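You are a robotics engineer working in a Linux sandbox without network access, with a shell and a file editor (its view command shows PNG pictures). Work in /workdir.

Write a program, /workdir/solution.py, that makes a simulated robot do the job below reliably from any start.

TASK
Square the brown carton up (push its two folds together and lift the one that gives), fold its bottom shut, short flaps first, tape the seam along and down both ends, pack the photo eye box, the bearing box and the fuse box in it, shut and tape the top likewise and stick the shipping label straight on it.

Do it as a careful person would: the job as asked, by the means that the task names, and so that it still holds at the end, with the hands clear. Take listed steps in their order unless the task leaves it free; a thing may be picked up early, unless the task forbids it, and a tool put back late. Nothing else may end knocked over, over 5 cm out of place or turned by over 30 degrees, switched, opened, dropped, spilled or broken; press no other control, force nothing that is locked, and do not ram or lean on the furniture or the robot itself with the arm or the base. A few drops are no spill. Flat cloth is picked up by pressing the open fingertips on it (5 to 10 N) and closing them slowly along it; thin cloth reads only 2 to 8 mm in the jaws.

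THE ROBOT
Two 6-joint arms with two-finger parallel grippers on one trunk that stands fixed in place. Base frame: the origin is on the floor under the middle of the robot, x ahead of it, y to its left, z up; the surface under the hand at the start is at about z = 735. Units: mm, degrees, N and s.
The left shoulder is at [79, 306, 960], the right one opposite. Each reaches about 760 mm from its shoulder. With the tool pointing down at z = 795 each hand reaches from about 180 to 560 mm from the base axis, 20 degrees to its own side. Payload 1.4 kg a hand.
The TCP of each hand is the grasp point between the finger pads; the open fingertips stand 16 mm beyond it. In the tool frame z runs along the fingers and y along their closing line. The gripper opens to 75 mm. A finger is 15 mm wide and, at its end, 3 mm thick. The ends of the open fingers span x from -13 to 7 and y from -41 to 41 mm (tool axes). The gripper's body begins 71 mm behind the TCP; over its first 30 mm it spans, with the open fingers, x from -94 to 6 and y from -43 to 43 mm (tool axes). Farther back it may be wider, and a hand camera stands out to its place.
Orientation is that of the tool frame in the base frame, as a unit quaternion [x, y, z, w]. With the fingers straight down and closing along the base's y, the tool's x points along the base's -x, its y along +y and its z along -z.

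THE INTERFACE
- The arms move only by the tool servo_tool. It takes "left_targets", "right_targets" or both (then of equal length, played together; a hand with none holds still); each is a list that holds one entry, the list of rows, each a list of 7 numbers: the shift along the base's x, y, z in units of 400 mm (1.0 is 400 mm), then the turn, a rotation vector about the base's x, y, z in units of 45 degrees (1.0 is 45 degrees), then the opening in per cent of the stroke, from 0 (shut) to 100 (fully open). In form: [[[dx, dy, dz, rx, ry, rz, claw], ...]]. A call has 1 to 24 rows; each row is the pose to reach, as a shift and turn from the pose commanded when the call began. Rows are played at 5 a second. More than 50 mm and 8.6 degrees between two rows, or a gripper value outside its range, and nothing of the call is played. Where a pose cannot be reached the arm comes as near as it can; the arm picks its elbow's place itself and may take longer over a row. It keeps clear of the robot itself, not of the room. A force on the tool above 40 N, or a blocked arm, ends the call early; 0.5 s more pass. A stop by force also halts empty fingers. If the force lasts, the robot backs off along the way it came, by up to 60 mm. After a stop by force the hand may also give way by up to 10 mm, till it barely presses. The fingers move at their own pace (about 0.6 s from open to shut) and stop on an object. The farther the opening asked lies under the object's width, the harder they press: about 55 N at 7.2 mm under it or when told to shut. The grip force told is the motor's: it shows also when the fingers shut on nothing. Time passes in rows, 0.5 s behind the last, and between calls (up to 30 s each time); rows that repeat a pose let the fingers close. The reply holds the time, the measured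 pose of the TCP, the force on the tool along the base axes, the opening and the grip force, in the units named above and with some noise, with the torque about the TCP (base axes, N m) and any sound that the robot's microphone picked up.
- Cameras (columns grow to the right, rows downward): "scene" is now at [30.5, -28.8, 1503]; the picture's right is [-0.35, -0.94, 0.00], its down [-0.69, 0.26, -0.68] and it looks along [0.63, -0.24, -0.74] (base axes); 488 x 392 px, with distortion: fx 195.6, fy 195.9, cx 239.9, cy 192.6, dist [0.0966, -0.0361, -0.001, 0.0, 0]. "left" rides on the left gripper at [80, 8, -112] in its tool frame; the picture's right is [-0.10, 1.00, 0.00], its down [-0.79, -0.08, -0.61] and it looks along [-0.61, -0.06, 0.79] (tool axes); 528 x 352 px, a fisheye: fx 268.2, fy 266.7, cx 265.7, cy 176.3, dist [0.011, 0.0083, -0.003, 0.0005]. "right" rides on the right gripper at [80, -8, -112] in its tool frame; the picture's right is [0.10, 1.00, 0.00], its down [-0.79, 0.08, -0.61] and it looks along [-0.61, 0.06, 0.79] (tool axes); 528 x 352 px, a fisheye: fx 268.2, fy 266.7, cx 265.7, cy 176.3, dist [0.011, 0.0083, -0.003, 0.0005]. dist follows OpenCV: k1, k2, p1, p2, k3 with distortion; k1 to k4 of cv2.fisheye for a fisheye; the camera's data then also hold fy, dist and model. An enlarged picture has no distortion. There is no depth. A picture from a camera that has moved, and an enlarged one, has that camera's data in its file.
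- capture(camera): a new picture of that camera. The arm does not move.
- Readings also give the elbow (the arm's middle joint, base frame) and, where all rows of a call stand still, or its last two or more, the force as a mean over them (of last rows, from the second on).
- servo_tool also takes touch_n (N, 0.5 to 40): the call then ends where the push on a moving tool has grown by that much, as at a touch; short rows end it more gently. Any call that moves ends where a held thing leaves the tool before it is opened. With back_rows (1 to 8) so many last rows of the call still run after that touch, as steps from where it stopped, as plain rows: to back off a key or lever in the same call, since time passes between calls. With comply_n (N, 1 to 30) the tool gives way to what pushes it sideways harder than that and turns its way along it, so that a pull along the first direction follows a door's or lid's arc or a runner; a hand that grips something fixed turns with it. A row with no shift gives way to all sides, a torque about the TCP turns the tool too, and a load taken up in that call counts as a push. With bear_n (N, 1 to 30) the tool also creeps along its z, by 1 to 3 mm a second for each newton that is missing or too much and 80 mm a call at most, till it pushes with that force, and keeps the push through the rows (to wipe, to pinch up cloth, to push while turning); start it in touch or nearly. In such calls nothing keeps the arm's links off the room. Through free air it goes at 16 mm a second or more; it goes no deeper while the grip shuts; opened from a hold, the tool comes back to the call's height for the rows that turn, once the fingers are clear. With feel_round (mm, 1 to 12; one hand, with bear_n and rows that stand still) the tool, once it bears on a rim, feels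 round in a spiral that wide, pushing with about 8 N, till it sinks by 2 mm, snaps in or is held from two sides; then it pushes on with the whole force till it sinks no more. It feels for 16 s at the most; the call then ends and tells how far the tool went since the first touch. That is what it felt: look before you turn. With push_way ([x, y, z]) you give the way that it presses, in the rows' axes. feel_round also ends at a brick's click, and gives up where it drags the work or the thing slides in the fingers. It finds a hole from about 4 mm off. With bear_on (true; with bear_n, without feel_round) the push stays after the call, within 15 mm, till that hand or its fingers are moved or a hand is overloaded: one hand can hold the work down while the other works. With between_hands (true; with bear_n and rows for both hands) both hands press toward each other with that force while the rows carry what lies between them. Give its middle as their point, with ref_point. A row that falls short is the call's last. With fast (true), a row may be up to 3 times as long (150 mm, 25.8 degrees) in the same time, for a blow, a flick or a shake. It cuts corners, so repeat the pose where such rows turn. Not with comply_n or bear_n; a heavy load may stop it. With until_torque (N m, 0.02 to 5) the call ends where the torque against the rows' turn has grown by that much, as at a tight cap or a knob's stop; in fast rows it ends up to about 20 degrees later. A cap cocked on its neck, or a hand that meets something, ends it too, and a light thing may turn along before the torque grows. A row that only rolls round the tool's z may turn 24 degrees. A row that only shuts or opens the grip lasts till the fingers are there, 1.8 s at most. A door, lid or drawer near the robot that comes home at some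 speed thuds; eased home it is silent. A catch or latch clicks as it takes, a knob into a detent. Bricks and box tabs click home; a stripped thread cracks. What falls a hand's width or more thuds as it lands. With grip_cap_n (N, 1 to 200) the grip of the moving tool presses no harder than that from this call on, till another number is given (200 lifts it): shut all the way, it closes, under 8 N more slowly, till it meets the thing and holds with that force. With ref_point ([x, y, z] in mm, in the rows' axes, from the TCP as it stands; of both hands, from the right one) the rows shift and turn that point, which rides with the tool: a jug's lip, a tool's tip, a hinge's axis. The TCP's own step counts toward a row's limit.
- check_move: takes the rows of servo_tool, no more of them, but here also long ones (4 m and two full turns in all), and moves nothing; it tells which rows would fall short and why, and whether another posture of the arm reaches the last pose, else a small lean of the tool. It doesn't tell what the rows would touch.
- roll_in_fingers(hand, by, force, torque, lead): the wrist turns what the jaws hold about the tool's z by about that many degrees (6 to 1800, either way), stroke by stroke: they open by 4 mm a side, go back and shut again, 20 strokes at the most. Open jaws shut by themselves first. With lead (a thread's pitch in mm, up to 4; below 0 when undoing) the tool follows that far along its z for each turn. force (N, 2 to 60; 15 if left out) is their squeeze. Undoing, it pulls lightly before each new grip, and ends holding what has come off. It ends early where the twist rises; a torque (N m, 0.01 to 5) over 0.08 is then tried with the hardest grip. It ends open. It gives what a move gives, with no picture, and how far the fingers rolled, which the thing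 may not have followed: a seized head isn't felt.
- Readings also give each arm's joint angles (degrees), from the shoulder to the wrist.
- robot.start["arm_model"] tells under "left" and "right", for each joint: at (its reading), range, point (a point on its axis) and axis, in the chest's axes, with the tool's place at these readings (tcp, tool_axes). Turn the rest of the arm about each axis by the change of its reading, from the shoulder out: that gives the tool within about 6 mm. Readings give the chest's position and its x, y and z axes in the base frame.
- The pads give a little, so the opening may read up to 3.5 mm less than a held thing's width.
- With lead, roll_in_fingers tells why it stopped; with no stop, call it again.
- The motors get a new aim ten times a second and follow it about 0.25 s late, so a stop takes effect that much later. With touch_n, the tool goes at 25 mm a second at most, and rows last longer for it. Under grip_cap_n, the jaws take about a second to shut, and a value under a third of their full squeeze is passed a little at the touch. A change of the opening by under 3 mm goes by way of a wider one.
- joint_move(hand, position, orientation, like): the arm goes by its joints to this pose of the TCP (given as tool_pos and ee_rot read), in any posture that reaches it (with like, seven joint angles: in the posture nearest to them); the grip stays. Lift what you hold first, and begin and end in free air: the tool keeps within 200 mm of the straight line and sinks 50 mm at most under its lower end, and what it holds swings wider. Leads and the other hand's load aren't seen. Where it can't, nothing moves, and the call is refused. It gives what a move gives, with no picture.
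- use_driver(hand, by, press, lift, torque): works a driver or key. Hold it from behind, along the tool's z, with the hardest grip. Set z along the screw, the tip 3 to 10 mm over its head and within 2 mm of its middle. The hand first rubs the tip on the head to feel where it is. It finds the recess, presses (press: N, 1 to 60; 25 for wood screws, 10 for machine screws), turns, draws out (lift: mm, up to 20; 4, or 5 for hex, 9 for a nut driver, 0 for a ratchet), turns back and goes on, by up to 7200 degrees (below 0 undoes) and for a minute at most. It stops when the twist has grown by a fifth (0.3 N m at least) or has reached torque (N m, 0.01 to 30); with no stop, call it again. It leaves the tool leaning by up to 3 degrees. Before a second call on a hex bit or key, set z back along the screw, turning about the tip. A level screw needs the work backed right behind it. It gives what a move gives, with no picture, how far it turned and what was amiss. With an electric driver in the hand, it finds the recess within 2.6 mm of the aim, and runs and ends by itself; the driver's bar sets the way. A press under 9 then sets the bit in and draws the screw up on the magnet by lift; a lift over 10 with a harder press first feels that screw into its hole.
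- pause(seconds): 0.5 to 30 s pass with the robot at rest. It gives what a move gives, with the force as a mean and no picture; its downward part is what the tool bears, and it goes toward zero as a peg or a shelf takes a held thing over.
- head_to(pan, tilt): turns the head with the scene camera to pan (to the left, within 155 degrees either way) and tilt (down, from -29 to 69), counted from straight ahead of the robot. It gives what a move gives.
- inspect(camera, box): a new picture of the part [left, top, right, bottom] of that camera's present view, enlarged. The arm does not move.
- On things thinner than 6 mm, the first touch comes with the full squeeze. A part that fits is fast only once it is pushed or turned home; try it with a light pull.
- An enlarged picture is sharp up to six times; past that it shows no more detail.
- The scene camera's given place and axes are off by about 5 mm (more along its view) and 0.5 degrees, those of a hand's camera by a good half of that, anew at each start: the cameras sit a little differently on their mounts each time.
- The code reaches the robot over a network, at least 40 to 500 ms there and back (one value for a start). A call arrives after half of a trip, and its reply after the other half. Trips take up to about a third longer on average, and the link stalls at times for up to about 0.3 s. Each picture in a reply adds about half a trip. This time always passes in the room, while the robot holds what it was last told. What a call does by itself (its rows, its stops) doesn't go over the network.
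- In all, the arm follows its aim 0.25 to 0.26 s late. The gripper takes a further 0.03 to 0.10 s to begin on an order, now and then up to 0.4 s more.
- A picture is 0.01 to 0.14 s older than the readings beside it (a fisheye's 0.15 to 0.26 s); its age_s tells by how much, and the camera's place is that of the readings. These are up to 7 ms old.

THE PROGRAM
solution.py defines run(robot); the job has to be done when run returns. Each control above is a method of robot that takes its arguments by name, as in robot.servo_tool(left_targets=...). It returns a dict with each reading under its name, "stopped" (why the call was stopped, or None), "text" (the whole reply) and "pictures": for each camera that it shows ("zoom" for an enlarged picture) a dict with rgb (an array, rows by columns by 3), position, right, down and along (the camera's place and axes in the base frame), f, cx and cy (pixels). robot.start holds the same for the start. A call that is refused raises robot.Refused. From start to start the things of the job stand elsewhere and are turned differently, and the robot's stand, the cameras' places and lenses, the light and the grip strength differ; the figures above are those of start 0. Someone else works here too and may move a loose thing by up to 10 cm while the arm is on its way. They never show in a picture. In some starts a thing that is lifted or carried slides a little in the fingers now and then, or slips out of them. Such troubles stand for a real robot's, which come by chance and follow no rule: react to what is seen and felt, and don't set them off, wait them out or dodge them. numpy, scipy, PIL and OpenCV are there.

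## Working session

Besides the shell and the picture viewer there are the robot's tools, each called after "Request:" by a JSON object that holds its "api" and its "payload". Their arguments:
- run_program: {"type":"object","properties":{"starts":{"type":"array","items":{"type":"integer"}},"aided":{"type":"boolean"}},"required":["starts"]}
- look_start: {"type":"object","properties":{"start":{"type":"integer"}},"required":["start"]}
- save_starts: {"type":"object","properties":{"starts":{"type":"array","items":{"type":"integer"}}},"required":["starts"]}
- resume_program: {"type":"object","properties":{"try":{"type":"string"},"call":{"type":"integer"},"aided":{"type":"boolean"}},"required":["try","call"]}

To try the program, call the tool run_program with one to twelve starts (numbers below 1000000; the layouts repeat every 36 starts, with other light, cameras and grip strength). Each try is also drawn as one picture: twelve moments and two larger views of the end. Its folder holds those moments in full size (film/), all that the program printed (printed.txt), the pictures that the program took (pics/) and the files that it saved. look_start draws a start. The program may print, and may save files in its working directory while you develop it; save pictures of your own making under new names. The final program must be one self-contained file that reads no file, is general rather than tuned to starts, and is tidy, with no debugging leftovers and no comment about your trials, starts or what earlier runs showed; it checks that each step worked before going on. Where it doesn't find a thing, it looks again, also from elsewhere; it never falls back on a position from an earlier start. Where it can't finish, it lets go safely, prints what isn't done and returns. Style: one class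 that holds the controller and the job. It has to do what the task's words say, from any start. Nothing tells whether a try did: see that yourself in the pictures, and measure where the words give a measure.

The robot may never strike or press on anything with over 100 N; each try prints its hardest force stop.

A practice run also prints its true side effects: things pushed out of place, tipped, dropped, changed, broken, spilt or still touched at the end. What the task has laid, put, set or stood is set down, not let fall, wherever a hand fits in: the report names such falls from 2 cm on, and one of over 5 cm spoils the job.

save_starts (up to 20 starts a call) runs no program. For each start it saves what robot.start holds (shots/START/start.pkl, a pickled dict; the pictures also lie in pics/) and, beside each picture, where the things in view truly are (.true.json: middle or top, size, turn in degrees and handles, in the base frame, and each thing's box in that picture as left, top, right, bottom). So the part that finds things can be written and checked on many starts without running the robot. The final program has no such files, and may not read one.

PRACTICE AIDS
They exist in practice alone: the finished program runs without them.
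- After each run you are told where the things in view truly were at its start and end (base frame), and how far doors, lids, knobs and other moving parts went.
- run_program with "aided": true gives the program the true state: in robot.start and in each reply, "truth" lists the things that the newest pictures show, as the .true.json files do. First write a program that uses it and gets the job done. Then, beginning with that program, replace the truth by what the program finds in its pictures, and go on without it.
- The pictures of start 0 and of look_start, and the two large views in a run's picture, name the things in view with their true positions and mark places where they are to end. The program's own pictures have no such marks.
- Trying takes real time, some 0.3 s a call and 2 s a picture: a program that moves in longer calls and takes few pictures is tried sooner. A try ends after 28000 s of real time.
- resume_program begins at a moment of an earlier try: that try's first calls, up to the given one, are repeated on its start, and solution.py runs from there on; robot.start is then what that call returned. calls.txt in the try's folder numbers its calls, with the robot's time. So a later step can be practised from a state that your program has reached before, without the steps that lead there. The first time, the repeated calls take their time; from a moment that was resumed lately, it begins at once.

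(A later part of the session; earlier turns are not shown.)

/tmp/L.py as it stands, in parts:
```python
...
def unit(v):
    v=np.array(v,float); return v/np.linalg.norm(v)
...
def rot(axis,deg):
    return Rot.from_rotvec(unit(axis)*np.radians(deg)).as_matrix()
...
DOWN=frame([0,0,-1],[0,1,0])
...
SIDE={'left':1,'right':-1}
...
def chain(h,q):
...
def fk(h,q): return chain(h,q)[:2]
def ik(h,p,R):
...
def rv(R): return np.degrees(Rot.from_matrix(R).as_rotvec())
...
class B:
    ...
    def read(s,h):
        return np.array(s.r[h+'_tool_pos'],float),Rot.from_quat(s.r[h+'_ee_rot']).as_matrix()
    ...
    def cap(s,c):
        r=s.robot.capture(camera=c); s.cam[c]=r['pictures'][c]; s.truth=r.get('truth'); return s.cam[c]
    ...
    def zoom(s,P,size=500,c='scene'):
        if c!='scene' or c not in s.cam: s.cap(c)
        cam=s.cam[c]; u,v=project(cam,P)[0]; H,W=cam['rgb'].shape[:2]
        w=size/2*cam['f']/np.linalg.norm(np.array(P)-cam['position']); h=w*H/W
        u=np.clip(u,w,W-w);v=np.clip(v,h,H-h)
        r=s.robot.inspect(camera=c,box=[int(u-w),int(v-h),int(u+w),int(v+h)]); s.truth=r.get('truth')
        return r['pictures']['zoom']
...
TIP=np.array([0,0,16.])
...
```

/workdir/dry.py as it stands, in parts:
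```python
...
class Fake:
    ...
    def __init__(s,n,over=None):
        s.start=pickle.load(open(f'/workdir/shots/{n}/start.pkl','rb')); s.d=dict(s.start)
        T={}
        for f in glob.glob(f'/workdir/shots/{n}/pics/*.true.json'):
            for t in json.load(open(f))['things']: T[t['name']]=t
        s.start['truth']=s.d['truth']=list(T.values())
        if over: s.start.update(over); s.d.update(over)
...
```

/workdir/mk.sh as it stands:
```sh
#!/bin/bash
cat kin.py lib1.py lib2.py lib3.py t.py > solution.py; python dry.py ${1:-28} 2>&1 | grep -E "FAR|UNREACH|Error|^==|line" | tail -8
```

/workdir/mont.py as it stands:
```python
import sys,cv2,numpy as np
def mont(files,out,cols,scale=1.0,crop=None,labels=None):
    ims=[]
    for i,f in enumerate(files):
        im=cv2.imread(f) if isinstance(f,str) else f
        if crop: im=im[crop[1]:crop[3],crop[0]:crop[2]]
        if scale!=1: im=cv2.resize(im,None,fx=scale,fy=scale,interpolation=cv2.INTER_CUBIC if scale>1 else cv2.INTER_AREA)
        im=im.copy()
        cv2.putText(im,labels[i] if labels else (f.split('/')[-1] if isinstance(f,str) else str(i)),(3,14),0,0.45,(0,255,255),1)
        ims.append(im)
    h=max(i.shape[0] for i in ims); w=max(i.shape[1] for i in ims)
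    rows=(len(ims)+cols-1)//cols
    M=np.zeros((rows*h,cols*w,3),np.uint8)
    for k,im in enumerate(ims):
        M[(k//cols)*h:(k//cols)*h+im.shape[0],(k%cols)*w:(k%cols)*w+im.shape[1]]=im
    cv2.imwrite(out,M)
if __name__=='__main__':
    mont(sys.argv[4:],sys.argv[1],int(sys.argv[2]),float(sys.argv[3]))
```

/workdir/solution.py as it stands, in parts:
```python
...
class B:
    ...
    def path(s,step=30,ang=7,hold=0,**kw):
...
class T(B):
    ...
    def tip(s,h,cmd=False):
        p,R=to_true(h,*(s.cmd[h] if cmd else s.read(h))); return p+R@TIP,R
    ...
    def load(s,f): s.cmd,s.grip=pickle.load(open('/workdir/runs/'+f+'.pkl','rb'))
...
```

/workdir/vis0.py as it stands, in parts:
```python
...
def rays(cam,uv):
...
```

View /workdir/v/m.png

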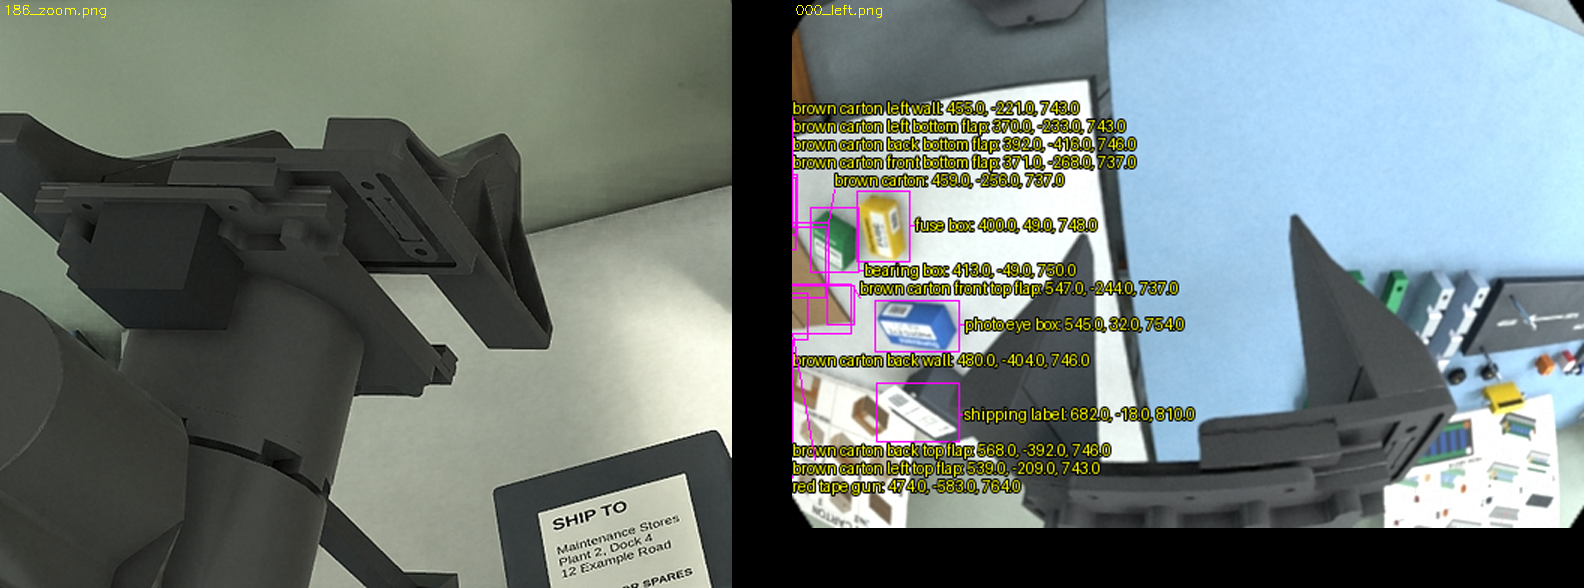

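```bash
cd /workdir
cat vis0.py a2.py a3.py; sed -n '/^def run/,$p' runs/008_start28/solution.py; ls runs | head -20; ls runs/008_start28 runs/008_start28/pics | head -50
```

```text
from L import *
from scipy.optimize import least_squares
from scipy.ndimage import map_coordinates
def rays(cam,uv):
    x=(uv[:,0]-cam['cx'])/cam['f']; y=(uv[:,1]-cam['cy'])/cam.get('fy',cam['f'])
    m=cam.get('model');k=cam.get('dist')
    if m=='fisheye':
        td=np.hypot(x,y)+1e-9;t=td.copy()
        for _ in range(6): t=td/(1+k[0]*t**2+k[1]*t**4+k[2]*t**6+k[3]*t**8)
        d=np.column_stack([x/td*np.sin(t),y/td*np.sin(t),np.cos(t)])
    else:
        if m=='radial':
            x,y=cv2.undistortPoints(np.column_stack([x,y])[:,None],np.eye(3),np.array(k,float))[:,0].T
        d=np.column_stack([x,y,np.ones_like(x)])
    d=d@np.array([cam['right'],cam['down'],cam['along']])
    return d/np.linalg.norm(d,axis=1)[:,None]
def hit(parts,o,d):
    best=np.full(len(d),np.inf)
    for R,c,h in parts:
        oo=(o-c)@R; dd=d@R; dd=np.where(abs(dd)<1e-9,1e-9,dd)
        a=(-h-oo)/dd;b=(h-oo)/dd
        t0=np.minimum(a,b).max(1);t1=np.maximum(a,b).min(1)
        best=np.where((t0<t1)&(t0>0),np.minimum(best,t0),best)
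    return best
def flat(t=3.4,hl=51.,hs=47.5,fl=75.,gap=2.6,ext=0.):
    # carton frame: x from the left fold to the right, y to the top flaps, z up; origin under the middle of the front wall
    parts=[]
    A=np.array([-110,0,t/2]);Bq=np.array([110,0,t/2]);
    def panel(p,q,h):
        e=unit(q-p);R=np.column_stack([e,Y,np.cross(e,Y)]);L=np.linalg.norm(q-p);c=(p+q)/2
        parts.append((R,c,np.array([L/2+ext,h,t/2])))
        for s in(-1,1): parts.append((R,c+s*Y*(h+fl/2),np.array([L/2-gap,fl/2,t/2])))
    panel(A,Bq,hl);panel(Bq,np.array([260,0,7.]),hs)
    panel(np.array([40,0,10.8]),np.array([260,0,10.8]),hl);panel(np.array([-110,0,5.4]),np.array([40,0,10.8]),hs)
    return parts
def place(parts,R,p): return [(R@a,p+R@c,h) for a,c,h in parts]
def edge_points(parts,step):
    I,Pl,Tl=[],[],[]
    for i,(R,c,h) in enumerate(parts):
        for a in range(3):
            n=int(2*h[a]/step)
            b,cx=(a+1)%3,(a+2)%3
            for sb in(-1,1):
                for sc in(-1,1):
                    for t in (np.arange(n)+.5)/max(n,1)*2-1:
                        p=np.zeros(3);p[a]=t;p[b]=sb;p[cx]=sc
                        I.append(i);Pl.append(p);Tl.append(np.eye(3)[a])
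    return np.array(I),np.array(Pl),np.array(Tl)
def world(parts,I,Pl):
    R=np.array([p[0] for p in parts])[I];c=np.array([p[1] for p in parts])[I];h=np.array([p[2] for p in parts])[I]
    return c+np.einsum('nij,nj->ni',R,Pl*h)
def silhouette(cam,parts,step=8,eps=.15):
    I,Pl,Tl=edge_points(parts,step)
    P=world(parts,I,Pl);uv=project(cam,P);t=project(cam,world(parts,I,Pl+Tl*.01))-uv
    n=np.column_stack([t[:,1],-t[:,0]]);n/=np.linalg.norm(n,axis=1)[:,None]+1e-12
    o=np.array(cam['position'])
    a=np.isfinite(hit(parts,o,rays(cam,uv+n*eps)));b=np.isfinite(hit(parts,o,rays(cam,uv-n*eps)))
    n[a]*=-1
    k=(a!=b)&~np.isfinite(hit(parts,o,rays(cam,uv+n*3)))
    H,W=cam['rgb'].shape[:2]
    k&=(uv[:,0]>4)&(uv[:,0]<W-4)&(uv[:,1]>4)&(uv[:,1]<H-4)
    return I[k],Pl[k],uv[k],n[k]
def chroma(rgb):
    f=rgb.astype(np.float32)+6
    return np.log(f[...,0]/f[...,2]),f.mean(2)
def moved(cam,x):
    R=mat(x[3:]); return dict(cam,position=np.array(cam['position'])+x[:3],right=R@cam['right'],down=R@cam['down'],along=R@cam['along'])
def search(cam,uv,n,rng):
    a,l=chroma(cam['rgb']); a=np.clip(a,0.1,.6)
    s=np.arange(-rng-3,rng+3.01,.5); pts=uv[:,None]+n[:,None]*s[None,:,None]
    A=map_coordinates(a,[pts[...,1],pts[...,0]],order=1,cval=np.nan);Lm=map_coordinates(l,[pts[...,1],pts[...,0]],order=1,cval=np.nan)
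    k=np.r_[np.ones(4),0,-np.ones(4)]/4
    G=np.array([np.correlate(r,k,'same') for r in A]); G[:,:6]=0;G[:,-6:]=0; G=np.nan_to_num(G)
    out=np.roll(Lm,-5,1); G=np.where(out>0.75*np.roll(Lm,5,1),G,0)
    j=G.argmax(1);r=np.arange(len(j));j=np.clip(j,1,len(s)-2)
    g0,g1,g2=G[r,j-1],G[r,j],G[r,j+1]
    d=s[j]+.5*np.clip(.5*(g0-g2)/(g0-2*g1+g2-1e-9),-1,1)
    return d,g1>.15
def fit_cam(cam,parts,x=None,ranges=(35,20,10,5,3,3)):
    x=np.zeros(6) if x is None else x
    for rg in ranges:
        c=moved(cam,x);I,Pl,uv,n=silhouette(c,parts);d,ok=search(c,uv,n,rg)
        if ok.sum()<20: return x,9,0,None
        P=world(parts,I[ok],Pl[ok]);tgt=(uv+n*d[:,None])[ok];n=n[ok]
        f=least_squares(lambda x:np.r_[((project(moved(cam,x),P)-tgt)*n).sum(1),x/np.array([40,40,40,10,10,10])],x,loss='cauchy',f_scale=max(.5,rg/6))
        x=f.x
    cov=np.linalg.inv(f.jac.T@f.jac)
    return x,np.median(abs(f.fun[:-6])),ok.sum(),(tgt,np.sqrt(np.diag(cov))*.5)
from vis0 import *
from mont import mont
import sys
for run in sys.argv[1:]:
    log=pickle.load(open(f'runs/{run}/log.pkl','rb'))
    c=log[0]['c'];parts=place(flat(),rot(Z,c['yaw']),np.array(c['centre'][:2]+[735.]))
    print('scene',fit_cam(log[0]['scene'],parts)[:3])
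    ims=[]
    for l in log[1:]:
        x,e,n,t=fit_cam(l['cam'],parts); l['x']=x;l['e']=e;l['n']=n; l['sd']=t[1] if t else None
        im=l['cam']['rgb'][...,::-1].copy()
        for u in silhouette(moved(l['cam'],x),parts)[2]: cv2.circle(im,tuple(int(round(a)) for a in u),1,(0,0,255),-1)
        ims.append(im)
        h=l['h'];p=np.array(l['r'][h+'_tool_pos']);cp=np.array(l['cam']['position'])
        dp=cp+x[:3]+mat(x[3:])@(p-cp)-p
        l['dp']=dp
        if run==sys.argv[1] and len(ims)%2==0: print(h[0],'dTCP',dp,'rot',x[3:],f'{e:.2f}',n,l['sd'],from_read(h,l['r'][h+'_joint angles']).round())
    pickle.dump(log,open(f'runs/{run}/fit.pkl','wb'))
mont(ims[::8],'v/m.png',4,.9)
from vis0 import *
import sys
np.set_printoptions(precision=2)
def grav(h,q):
    p,R,P,A=chain(h,q)
    com=[((P[1]+P[2])/2,1.4,1),((P[2]+P[3])/2,1.0,2),(P[4],.45,3),(P[4]+R[:,2]*25,.35,4),(p+R@[44-88,0,-95],.65,5)]
    t=np.zeros(6)
    for c,m,j in com:
        for i in range(j+1): t[i]+=A[i]@np.cross((c-P[i])/1000,[0,0,-9.81*m])
    return t
def model(l,x):
    h=l['h'];p0=np.array(l['r'][h+'_tool_pos']);R0=Rot.from_quat(l['r'][h+'_ee_rot']).as_matrix()
    q=l['q']
    dq=x[:6]+x[12:18]*l['g']+x[18:24]*l['s']+x[30:36]*np.tanh(l['g']/.05)+x[36:42]*np.radians(q-[0,15,100,45,0,0])
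    p,R=fk(h,q+dq)
    b=np.array([60,300*SIDE[h],920.]);p=b+mat(x[27:30])@(p-b)+x[24:27];R=mat(x[27:30])@R
    cl=R0.T@(np.array(l['cam']['position'])-p0)
    cp=p+R@(cl+x[6:9]);dR=R@mat(x[9:12])@R0.T
    return np.r_[cp-l['cam']['position'],rv(dR)]
for run in sys.argv[1:]:
  log=pickle.load(open(f'runs/{run}/fit.pkl','rb'))[1:]
  for h in SIDE:
    Ls=[l for l in log if l['h']==h and l['e']<.3 and l['sd'][:3].max()<3]
    for l in Ls:
        p0=np.array(l['r'][h+'_tool_pos']);R0=Rot.from_quat(l['r'][h+'_ee_rot']).as_matrix()
        l['q']=ik(h,p0,R0)[0];l['g']=grav(h,l['q'])
        _,_,P,A=chain(h,l['q']);J=np.vstack([np.cross(A,(p0-P)/1000).T,A.T]); l['tau']=J.T@np.r_[l['r'][h+'_ft_force'],l['r'][h+'_moment']]
        l['s']=l['tau']
    for name,idx in (('off+cam',range(12)),('+grav',range(18)),('+grav+fric',range(24)),('+grav+base',[*range(18),*range(24,30)]),('+grav+gsign',[*range(18),*range(30,36)]),('+grav+scale',[*range(18),*range(36,42)])):
        idx=list(idx)
        pr=np.r_[[3]*6,[3]*3,[.3]*3,[1]*6,[1]*6,[5]*3,[1]*3,[1]*6,[1]*6][idx]
        def full(z):
            x=np.zeros(42);x[idx]=z;return x
        f=least_squares(lambda z:np.r_[np.concatenate([(model(l,full(z))-l['x'])/(l['sd']+[.5,.5,.5,.1,.1,.1]) for l in Ls]),z/pr],np.zeros(len(idx)),loss='soft_l1')
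        E=np.array([model(l,full(f.x))-l['x'] for l in Ls])
        print(run,h,len(Ls),name,'rms',np.sqrt((E**2).mean(0)),'\n     ',f.x[:6],f.x[6:9],f.x[9:12],f.x[12:18],f.x[18:])
def run(robot):
    b=B(robot); b.quiet=True
    T={t['name']:t for t in robot.start['truth']}; c=T['brown carton']
    C=np.array(c['centre'])+75*rot(Z,c['yaw'])[:,0]
    park={'left':([200,480,960],rot(Z,50)@DOWN),'right':([200,-480,960],rot(Z,-50)@DOWN)}
    b.path(**park)
    b.head(C); log=[dict(c=c,scene=b.zoom(C,520))]
    rng=np.random.default_rng(1)
    for h in SIDE:
        n=0
        while n<26:
            R=rot(Z,rng.uniform(-70,70)-SIDE[h]*30)@rot(Y,-rng.uniform(-5,45))@rot(X,rng.uniform(-35,35))@DOWN
            if rng.random()<.3: R=R@rot(Z,rng.uniform(-60,60))
            cam=C+rng.normal(0,25,3)-R@unit([-.3,0,.95])*rng.uniform(280,400)
            p=cam-R@[80,0,-112]
            if p[2]<860 or p[0]>600 or ik(h,p,R)[1]<6 or R[2,2]>-.55: continue
            try: b.go(h,p,R,hold=2)
            except RuntimeError: continue
            if n%4==3:
                d=rng.normal(0,12,3); b.cap(h); log.append(dict(h=h,r={k:v for k,v in b.r.items() if k.startswith(h)},cam=b.cam[h],cmd=b.cmd[h]))
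                try: b.path(**{h:[(p+d,mat(rng.normal(0,3,3))@R),(p,R)]},hold=2)
                except RuntimeError: pass
            b.cap(h); n+=1
            log.append(dict(h=h,r={k:v for k,v in b.r.items() if k.startswith(h)},cam=b.cam[h],cmd=b.cmd[h]))
        try: b.path(**{h:park[h]})
        except RuntimeError: b.path(**{h:[(b.cmd[h][0]*[.8,1,0]+[0,0,950],rot(Y,-15)@DOWN),park[h]]})
    pickle.dump(log,open('log.pkl','wb'))
002_start1
004_start0
005_start0
006_start0
007_start0
008_start10
008_start28
009_start28
010_start28
011_start28
012_start28
013_start28
014_start28
015_start28
016_start28
017_start28
018_start28
019_start28
020_start28
021_start28
runs/008_start28:
calls.txt
film
film.png
fit.pkl
log.pkl
pics
printed.txt
solution.py

runs/008_start28/pics:
000_left.json
000_left.png
000_right.json
000_right.png
000_scene.json
000_scene.png
003_scene.json
003_scene.png
004_zoom.json
004_zoom.png
006_left.json
006_left.png
009_left.json
009_left.png
011_left.json
011_left.png
014_left.json
014_left.png
016_left.json
016_left.png
018_left.json
018_left.png
021_left.json
021_left.png
023_left.json
023_left.png
025_left.json
025_left.png
028_left.json
028_left.png
030_left.json
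030_left.png
032_left.json
032_left.png
035_left.json
035_left.png
037_left.json
037_left.png
039_left.json
```

```bash
cd /workdir; python3 mont.py v/m.png 3 1 shots/{19,4,27,13,26,1}/pics/000_scene.png
```

```text
(no output)
```

View /workdir/v/m.png

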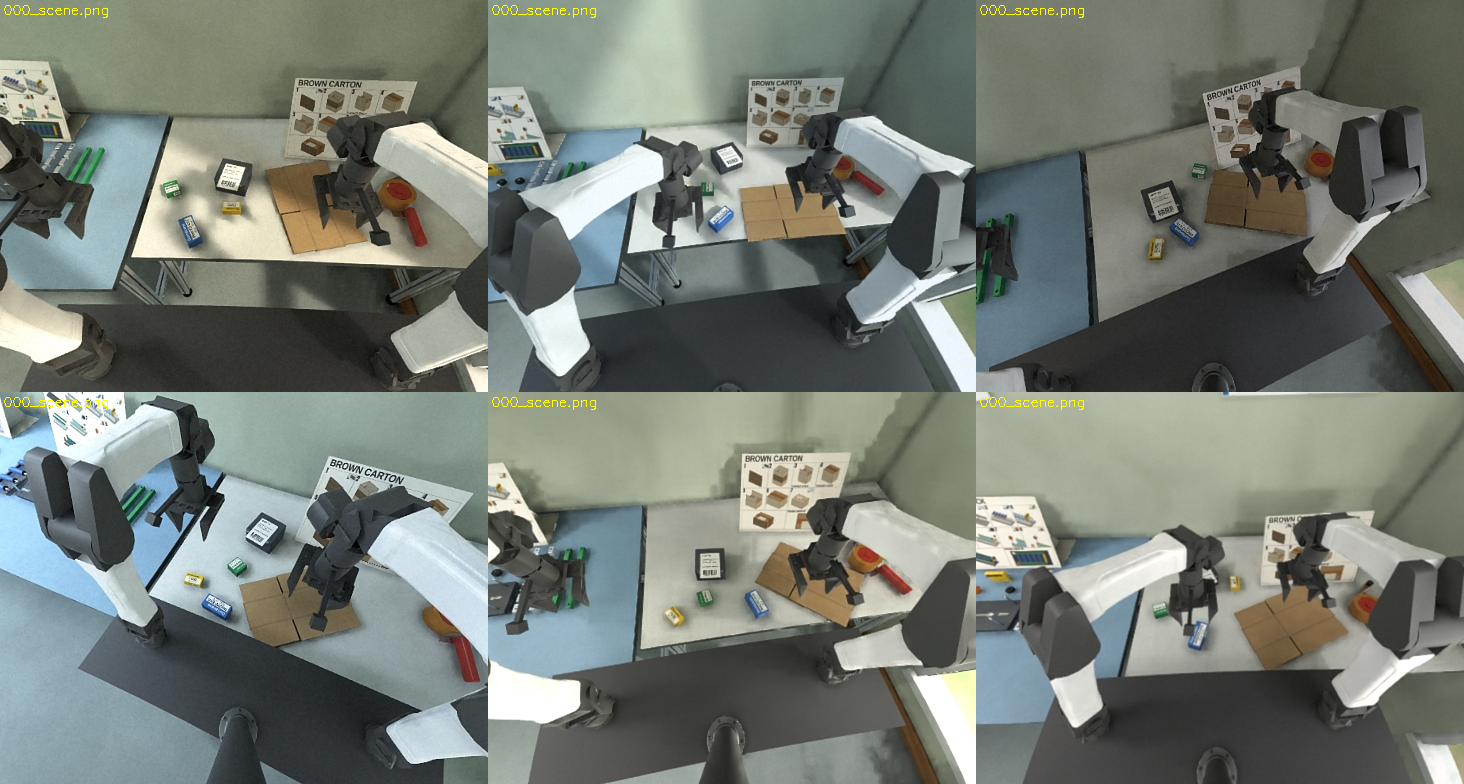

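```bash
cd /workdir; for r in 013 017 018; do echo "--- $r"; sed -n '/^def run/,$p' runs/${r}_start28/solution.py; cat runs/${r}_start28/printed.txt | cut -c1-170; done; cat > /tmp/s.py <<'E'
import sys; sys.path.insert(0,'/workdir')
from vis0 import *
d=pickle.load(open('shots/13/start.pkl','rb')); c=d['pictures']['scene']
r=rays(c,np.array([[78,668-392],[135,592-392],[300,679-392],[430,750-392.]])); o=np.array(c['position'])
for z in (893,870): print(o+r*((z-o[2])/r[:,2])[:,None])
E
python /tmp/s.py
```

```text
--- 013
def run(robot):
    b=begin(robot,None,6); b.load('009_start28/a')
    C=np.array([411,-150,800.])
    RL=rot(X,-28)@DOWN; RR=rot(X,28)@DOWN
    zr=741
    b.mv(left=([411,-8,737],RL),right=([411,-396,zr],RR),hold=2,step=8)
    b.mv(left=([411,-18,736.5],RL),right=([411,-383,743],RR),hold=2,step=4)
    A=np.array([411,-17.5,736.5]); Bh=np.array([411,-235,738.5])
    def at(th,f,r=148):
        P=Bh+r*np.array([0,-np.cos(np.radians(th)),np.sin(np.radians(th))]); u=unit(A-P)
        return (A,rot(X,-28-max(0,th-45)*.4)@DOWN,0,-u*f-Z),(P,rot(X,28+min(th,60)*.25)@DOWN,0,u*f+.5*Z)
    def do(*l):
        w=[at(*a) for a in l]; b.mv(left=[x[0] for x in w],right=[x[1] for x in w],hold=2,step=10)
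    do((1,5),(2,10));do((4,16));b.show(C);do((6,20));b.show(C)
    do((12,14),(20,8));b.show(C)
    do((30,5),(45,4),(60,3));b.show(C)
    do((75,3),(90,3));b.show(C);b.mark()
    b.mv(left=([411,10,737],),right=([411,-330,890],),step=10,hold=5);b.show(C)
    b.end()
12s l [410.5  -9.3 736.9] e[-0. -1. -0.] F[ 0. -1. -1.] w0 r [ 409.9 -394.1  738.7] e[-1.  2. -2.] F[ 2. -1. -0.] w0
14s l [411.3 -15.6 737.4] e[0. 2. 1.] F[-1.  2.  0.] w0 r [ 411.  -385.3  740.8] e[-0. -2. -2.] F[ 2. -2. -0.] w0
16s l [412.7 -18.1 737.5] e[ 2. -1.  1.] F[1. 9. 0.] w0 r [ 407.2 -381.1  743.1] e[-4.  2. -1.] F[  1. -10.  -1.] w0
18s l [413.8 -20.2 738.4] e[ 3. -3.  2.] F[-1. 16. -0.] w0 r [ 405.6 -379.1  749.9] e[-5.  4.  1.] F[  0. -16.   0.] w0
    Bw=175 bbf=0 bro[412.0, -124.0, 737.0] y-91 t0 btf=0 ftf=0 lbf=0 ltf=0 lw=5 rbf=-0 red[440.0, -536.0, 764.0] y10 t0 rw=5
20s l [414.6 -22.1 738.9] e[ 4. -5.  2.] F[ 3. 19. -0.] w0 r [ 403.8 -377.7  755.6] e[-7.  5.  2.] F[ -0. -19.   1.] w0
    Bw=173 bbf=0 bro[412.0, -125.0, 737.0] y-91 t0 btf=0 ftf=0 lbf=0 ltf=0 lw=7 rbf=-0 red[440.0, -536.0, 764.0] y10 t0 rw=7
23s l [413.8 -18.2 737.4] e[ 3. -1.  1.] F[ 2.  7. -2.] w0 r [ 403.9 -377.5  784.9] e[-7. -3. -4.] F[-2. -7.  0.] w0
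    Bw=168 bbf=0 bro[411.0, -125.0, 741.0] y-91 t2 btf=0 fbf=0 ftf=0 lbf=0 ltf=0 lw=12 rbf=-0 rw=12
26s l [413.8 -11.2 735.7] e[ 3.  6. -1.] F[-1.  3.  0.] w0 r [ 414.1 -316.4  864.1] e[ 3. -7. -3.] F[ 3. -5.  1.] w0
    Bw=126 bbf=0 bro[415.0, -121.0, 739.0] y-90 t1 btf=0 fbf=0 ftf=0 lbf=0 ltf=0 lw=54 rbf=-0 rw=54
28s l [414.7 -18.4 740.2] e[ 4. -1.  4.] F[0. 2. 2.] w0 r [ 410.5 -231.2  890.1] e[-1.  4.  4.] F[ 1. -3.  1.] w0
    Bw=86 bbf=0 bro[413.0, -128.0, 740.0] y-91 t2 btf=0 ftf=0 lbf=0 ltf=0 lw=94 rbf=-0 rtf=-0 rw=94
== call 20 
32s l [414.4   2.8 743. ] e[ 3. -7.  6.] F[-1. -1.  1.] w0 r [ 411.2 -328.9  891.6] e[0. 1. 2.] F[-0.  1.  0.] w0
    Bw=144 bbf=0 bro[412.0, -125.0, 737.0] y-90 t0 btf=0 fbf=0 ftf=0 lbf=0 ltf=0 lw=36 rbf=-0 rw=36
--- 017
def run(robot):
    b=begin(robot,'016_start28',10)
    P=np.array([333,-199,846.])+rot(Z,54)@[135,-45,-10]
    b.head(P); b.show(P,160)
    b.mv(left=(P+[-30,110,40],rot(Z,-50)@rot(Y,-20)@DOWN),hold=2)
    b.cap('left'); b.zoom(P,130,'left')
    b.mv(left=(P+[-10,60,55],rot(Z,-50)@rot(Y,-25)@DOWN),hold=2)
    b.zoom(P,130,'left')
    b.end()
    Bw=178 bbf=0 bro[411.0, -125.0, 737.0] y-90 t0 btf=0 fbf=0 ftf=0 lbf=0 ltf=0 lw=2 red[333.0, -199.0, 846.0] y54 t5
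22s l [416.8  -6.4 875.9] e[-2. -0. -0.] F[-1.  0. -0.] w75
24s l [439.4 -56.8 892.2] e[ 1. -1.  1.] F[-0.  1. -1.] w75
--- 018
def run(robot):
    b=begin(robot,'013_start28',20)
    C=np.array([411,-110,800.])
    A=np.array([411,-18,737]); Bh=np.array([411,-238,738.5])
    RL=rot(X,-62)@DOWN
    def at(th,f,r=146,el=None):
        c,s=np.cos(np.radians(th)),np.sin(np.radians(th)); n=np.array([0,s,c])
        P=Bh+r*np.array([0,-c,s])-n*1; u=unit(A-P) if el is None else np.array([0,np.cos(np.radians(el)),-np.sin(np.radians(el))])
        return (P,rot(X,np.interp(th,[30,90,150],[45,43,10]))@DOWN,0,u*f)
    b.mv(left=(A,RL,0,[0,-3,-1.5]),right=at(95,4),hold=1,step=10)
    b.mv(right=[at(t,4) for t in (105,115)],hold=2,step=10); b.show(C)
    b.mv(right=[at(t,4) for t in (122,)],hold=2,step=10); b.show(C); b.mark()
    b.mv(left=(A+[0,110,10],),right=at(122,4,el=70),hold=1); b.show(C)
    b.mv(right=[at(t,4,el=75) for t in (130,140)],hold=2,step=10); b.show(C); b.mark()
    b.mv(right=[at(t,0) for t in range(130,50,-10)],hold=5,step=15); b.show(C); b.mark()
    b.end()
30s l [425.2 -28.4 762.1] e[ 14. -10.  25.] F[-2.  3.  8.] w0 r [ 410.1 -218.5  887.7] e[-1.  8.  4.] F[ 2. -2.  2.] w0
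32s r [ 411.8 -170.4  871.2] e[ 1.  7. -0.] F[ 2. -1.  1.] w0
    Bw=52 bbf=0 bro[418.0, -136.0, 753.0] y-94 t9 btf=0 fbf=0 lbf=0 ltf=0 lw=128 rbf=-0 rtf=-0 rw=128
34s r [ 411.  -155.8  862.3] e[ 0.  6. -1.] F[-1. -0.  1.] w0
    Bw=45 bbf=0 bro[418.0, -136.0, 754.0] y-94 t8 btf=0 fbf=0 lbf=0 ltf=0 lw=135 rbf=-0 rtf=-0 rw=135
== call 26 
35s l [418.9  80.4 765.6] e[  8. -12.  19.] F[-0. -2.  5.] w0 r [ 411.4 -157.7  860.8] e[ 0.  4. -2.] F[0. 2. 3.] w0
    Bw=54 bbf=0 bro[416.0, -131.0, 737.0] y-93 t0 btf=0 fbf=0 lbf=0 ltf=0 lw=126 rbf=-0 rtf=-0 rw=126
38s r [ 412.3 -131.   839.5] e[ 1. -4.  6.] F[-2. -4.  6.] w0
    Bw=45 bbf=0 bro[418.0, -120.0, 737.0] y-93 t0 btf=0 fbf=0 lbf=0 ltf=0 lw=135 rbf=-0 rtf=-0 rw=135
== call 30 
43s r [ 411.2 -310.4  866.6] e[0. 2. 2.] F[-2.  1.  0.] w0
    Bw=94 bbf=0 bro[419.0, -119.0, 737.0] y-92 t0 btf=0 lbf=0 ltf=0 lw=86 rbf=-0 rtf=-0 rw=86
== call 32 
[[ -84.5  415.5  893. ]
 [ 138.8  411.6  893. ]
 [  99.7  -98.9  893. ]
 [  77.4 -383.4  893. ]]
[[ -88.3  430.8  870. ]
 [ 143.7  426.7  870. ]
 [ 103.  -103.7  870. ]
 [  80.  -399.3  870. ]]
```

```bash
cd /workdir
cat > t.py <<'E'
def qmove(b,**kw):
    q0={h:ik(h,*b.cmd[h])[0] for h in kw}; n=1
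    while True:
        P={h:[fk(h,q0[h]+(kw[h]-q0[h])*j/n) for j in range(n+1)] for h in kw}
        if all(np.linalg.norm(u[0]-v[0])<44 and np.linalg.norm(rv(u[1]@v[1].T))<8.2 for p in P.values() for u,v in zip(p,p[1:])): break
        n+=1+n//8
    b.path(step=45,ang=8.4,hold=1,**{h:[(p,R,0) for p,R in P[h][1:]] for h in kw})
def run(robot):
    b=B(robot); b.quiet=True; log={'views':[],'hand':[],'start':{k:{a:v for a,v in p.items() if a!='rgb'} for k,p in robot.start['pictures'].items()}}
    T={t['name']:t for t in robot.start['truth']}
    park={h:ik(h,np.array([175,500*SIDE[h],990.]),rot(Z,60*SIDE[h])@DOWN)[0] for h in SIDE}
    qmove(b,**park)
    b.r=robot.head_to(pan=-15.,tilt=56.)
    log['scene']=b.cap('scene'); T.update({t['name']:t for t in b.truth})
    for P,s in (([480,130,735],800),([520,-400,735],900)): log['views'].append(b.zoom(P,s)); T.update({t['name']:t for t in b.truth})
    log['truth']=T; c=T['brown carton']; C=np.array(c['centre'])+75*rot(Z,c['yaw'])[:,0]
    log['close']={'carton':b.zoom(C,560)}
    for n,s in (('photo eye box',300),('bearing box',300),('fuse box',300),('shipping label',300),('red tape gun',440)): log['close'][n]=b.zoom(T[n]['centre'],s)
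    if abs(c['yaw']-13)<2:
        log['leaflet']=b.zoom(T['carton leaflet']['centre'],460); b.zoom(np.array(T['carton leaflet']['centre'])+[-40,-90,-70],240)
        rng=np.random.default_rng(3); log['probe']=[]
        qmove(b,right=ik('right',np.array([400,-250,950.]),rot(Y,-25)@DOWN)[0]); p0,R0=b.cmd['right']
        while len(log['probe'])<150:
            R=rot(Z,rng.uniform(-20,90))@rot(Y,-rng.uniform(-10,80))@DOWN@rot(Z,rng.uniform(-110,110)); p=np.array([rng.uniform(130,380),rng.uniform(-250,50),rng.uniform(750,980)])
            q,m=ik('right',p,R); P=chain('right',q)[2]
            if m<3 or min(P[4][0],(p+R@[80,0,-112])[0],(p+R@[-94,0,-90])[0])>200: continue
            rows=[[float(x) for x in list((a-p0)/400)+list(rv(R@R0.T)/45)+[0]] for a in (p+[100,0,0],p)]
            log['probe'].append((p,R,robot.check_move(right_targets=[rows])['text']))
        qmove(b,right=park['right'])
    rng=np.random.default_rng(1)
    for h in SIDE:
        other=np.mean([T[n]['centre'] for n in ('photo eye box','bearing box','fuse box','shipping label')],0) if h=='left' else np.array(T['red tape gun']['centre'])
        A=C+(other-C)*(.55 if h=='left' else .05); cand=[]
        for _ in range(3000):
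            R=rot(Z,rng.uniform(-70,70)-SIDE[h]*30)@rot(Y,-rng.uniform(-5,45))@rot(X,rng.uniform(-35,35))@DOWN@rot(Z,rng.uniform(-50,50))
            cam=A+rng.normal(0,20,3)-R@unit([-.35,0,.94])*rng.uniform(280,400); p=cam-R@[80,0,-112]
            q,m=ik(h,p,R); pts=np.array([p+R@TIP,cam,p+R@[-94,40,-80],p+R@[-94,-40,-80],chain(h,q)[2][4]])
            if m>8 and pts[:,2].min()>870 and pts[:,0].max()<520 and pts[:,0].min()>190 and R[2,2]<-.55: cand.append(q)
            if len(cand)>=150: break
        cand=np.array(cand); pick=[cand[0]]
        while len(pick)<8: pick.append(cand[np.argmax(np.min(np.linalg.norm((cand[:,None]-np.array(pick))*[2,1,1,1,1,.7],axis=2),axis=1))])
        q=park[h]
        while pick:
            q=pick.pop(int(np.argmin([np.linalg.norm(a-q) for a in pick])))
            qmove(b,**{h:q}); b.cap(h)
            log['hand'].append(dict(h=h,r={k:v for k,v in b.r.items() if k.startswith(h)},cam=b.cam[h],cmd=b.cmd[h],truth=b.truth))
        qmove(b,**{h:park[h]})
    pickle.dump(log,open('log.pkl','wb'))
E
python - <<'E'
s=open('/workdir/dry.py').read()
s=s.replace("        s.start['truth']=s.d['truth']=list(T.values())","        T.setdefault('red tape gun',dict(name='red tape gun',centre=[450,-560,764],yaw=10)); T.setdefault('carton leaflet',dict(name='carton leaflet',centre=[750,-260,868],yaw=-90)); T.setdefault('brown carton',dict(name='brown carton',centre=[450,-200,737],yaw=-90))\n        s.start['truth']=s.d['truth']=list(T.values())")
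open('/workdir/dry.py','w').write(s)
E
for s in 19 27 26 8 1 4 13 32 21 16 2; do ./mk.sh $s; done
```

```text
(no output)
```

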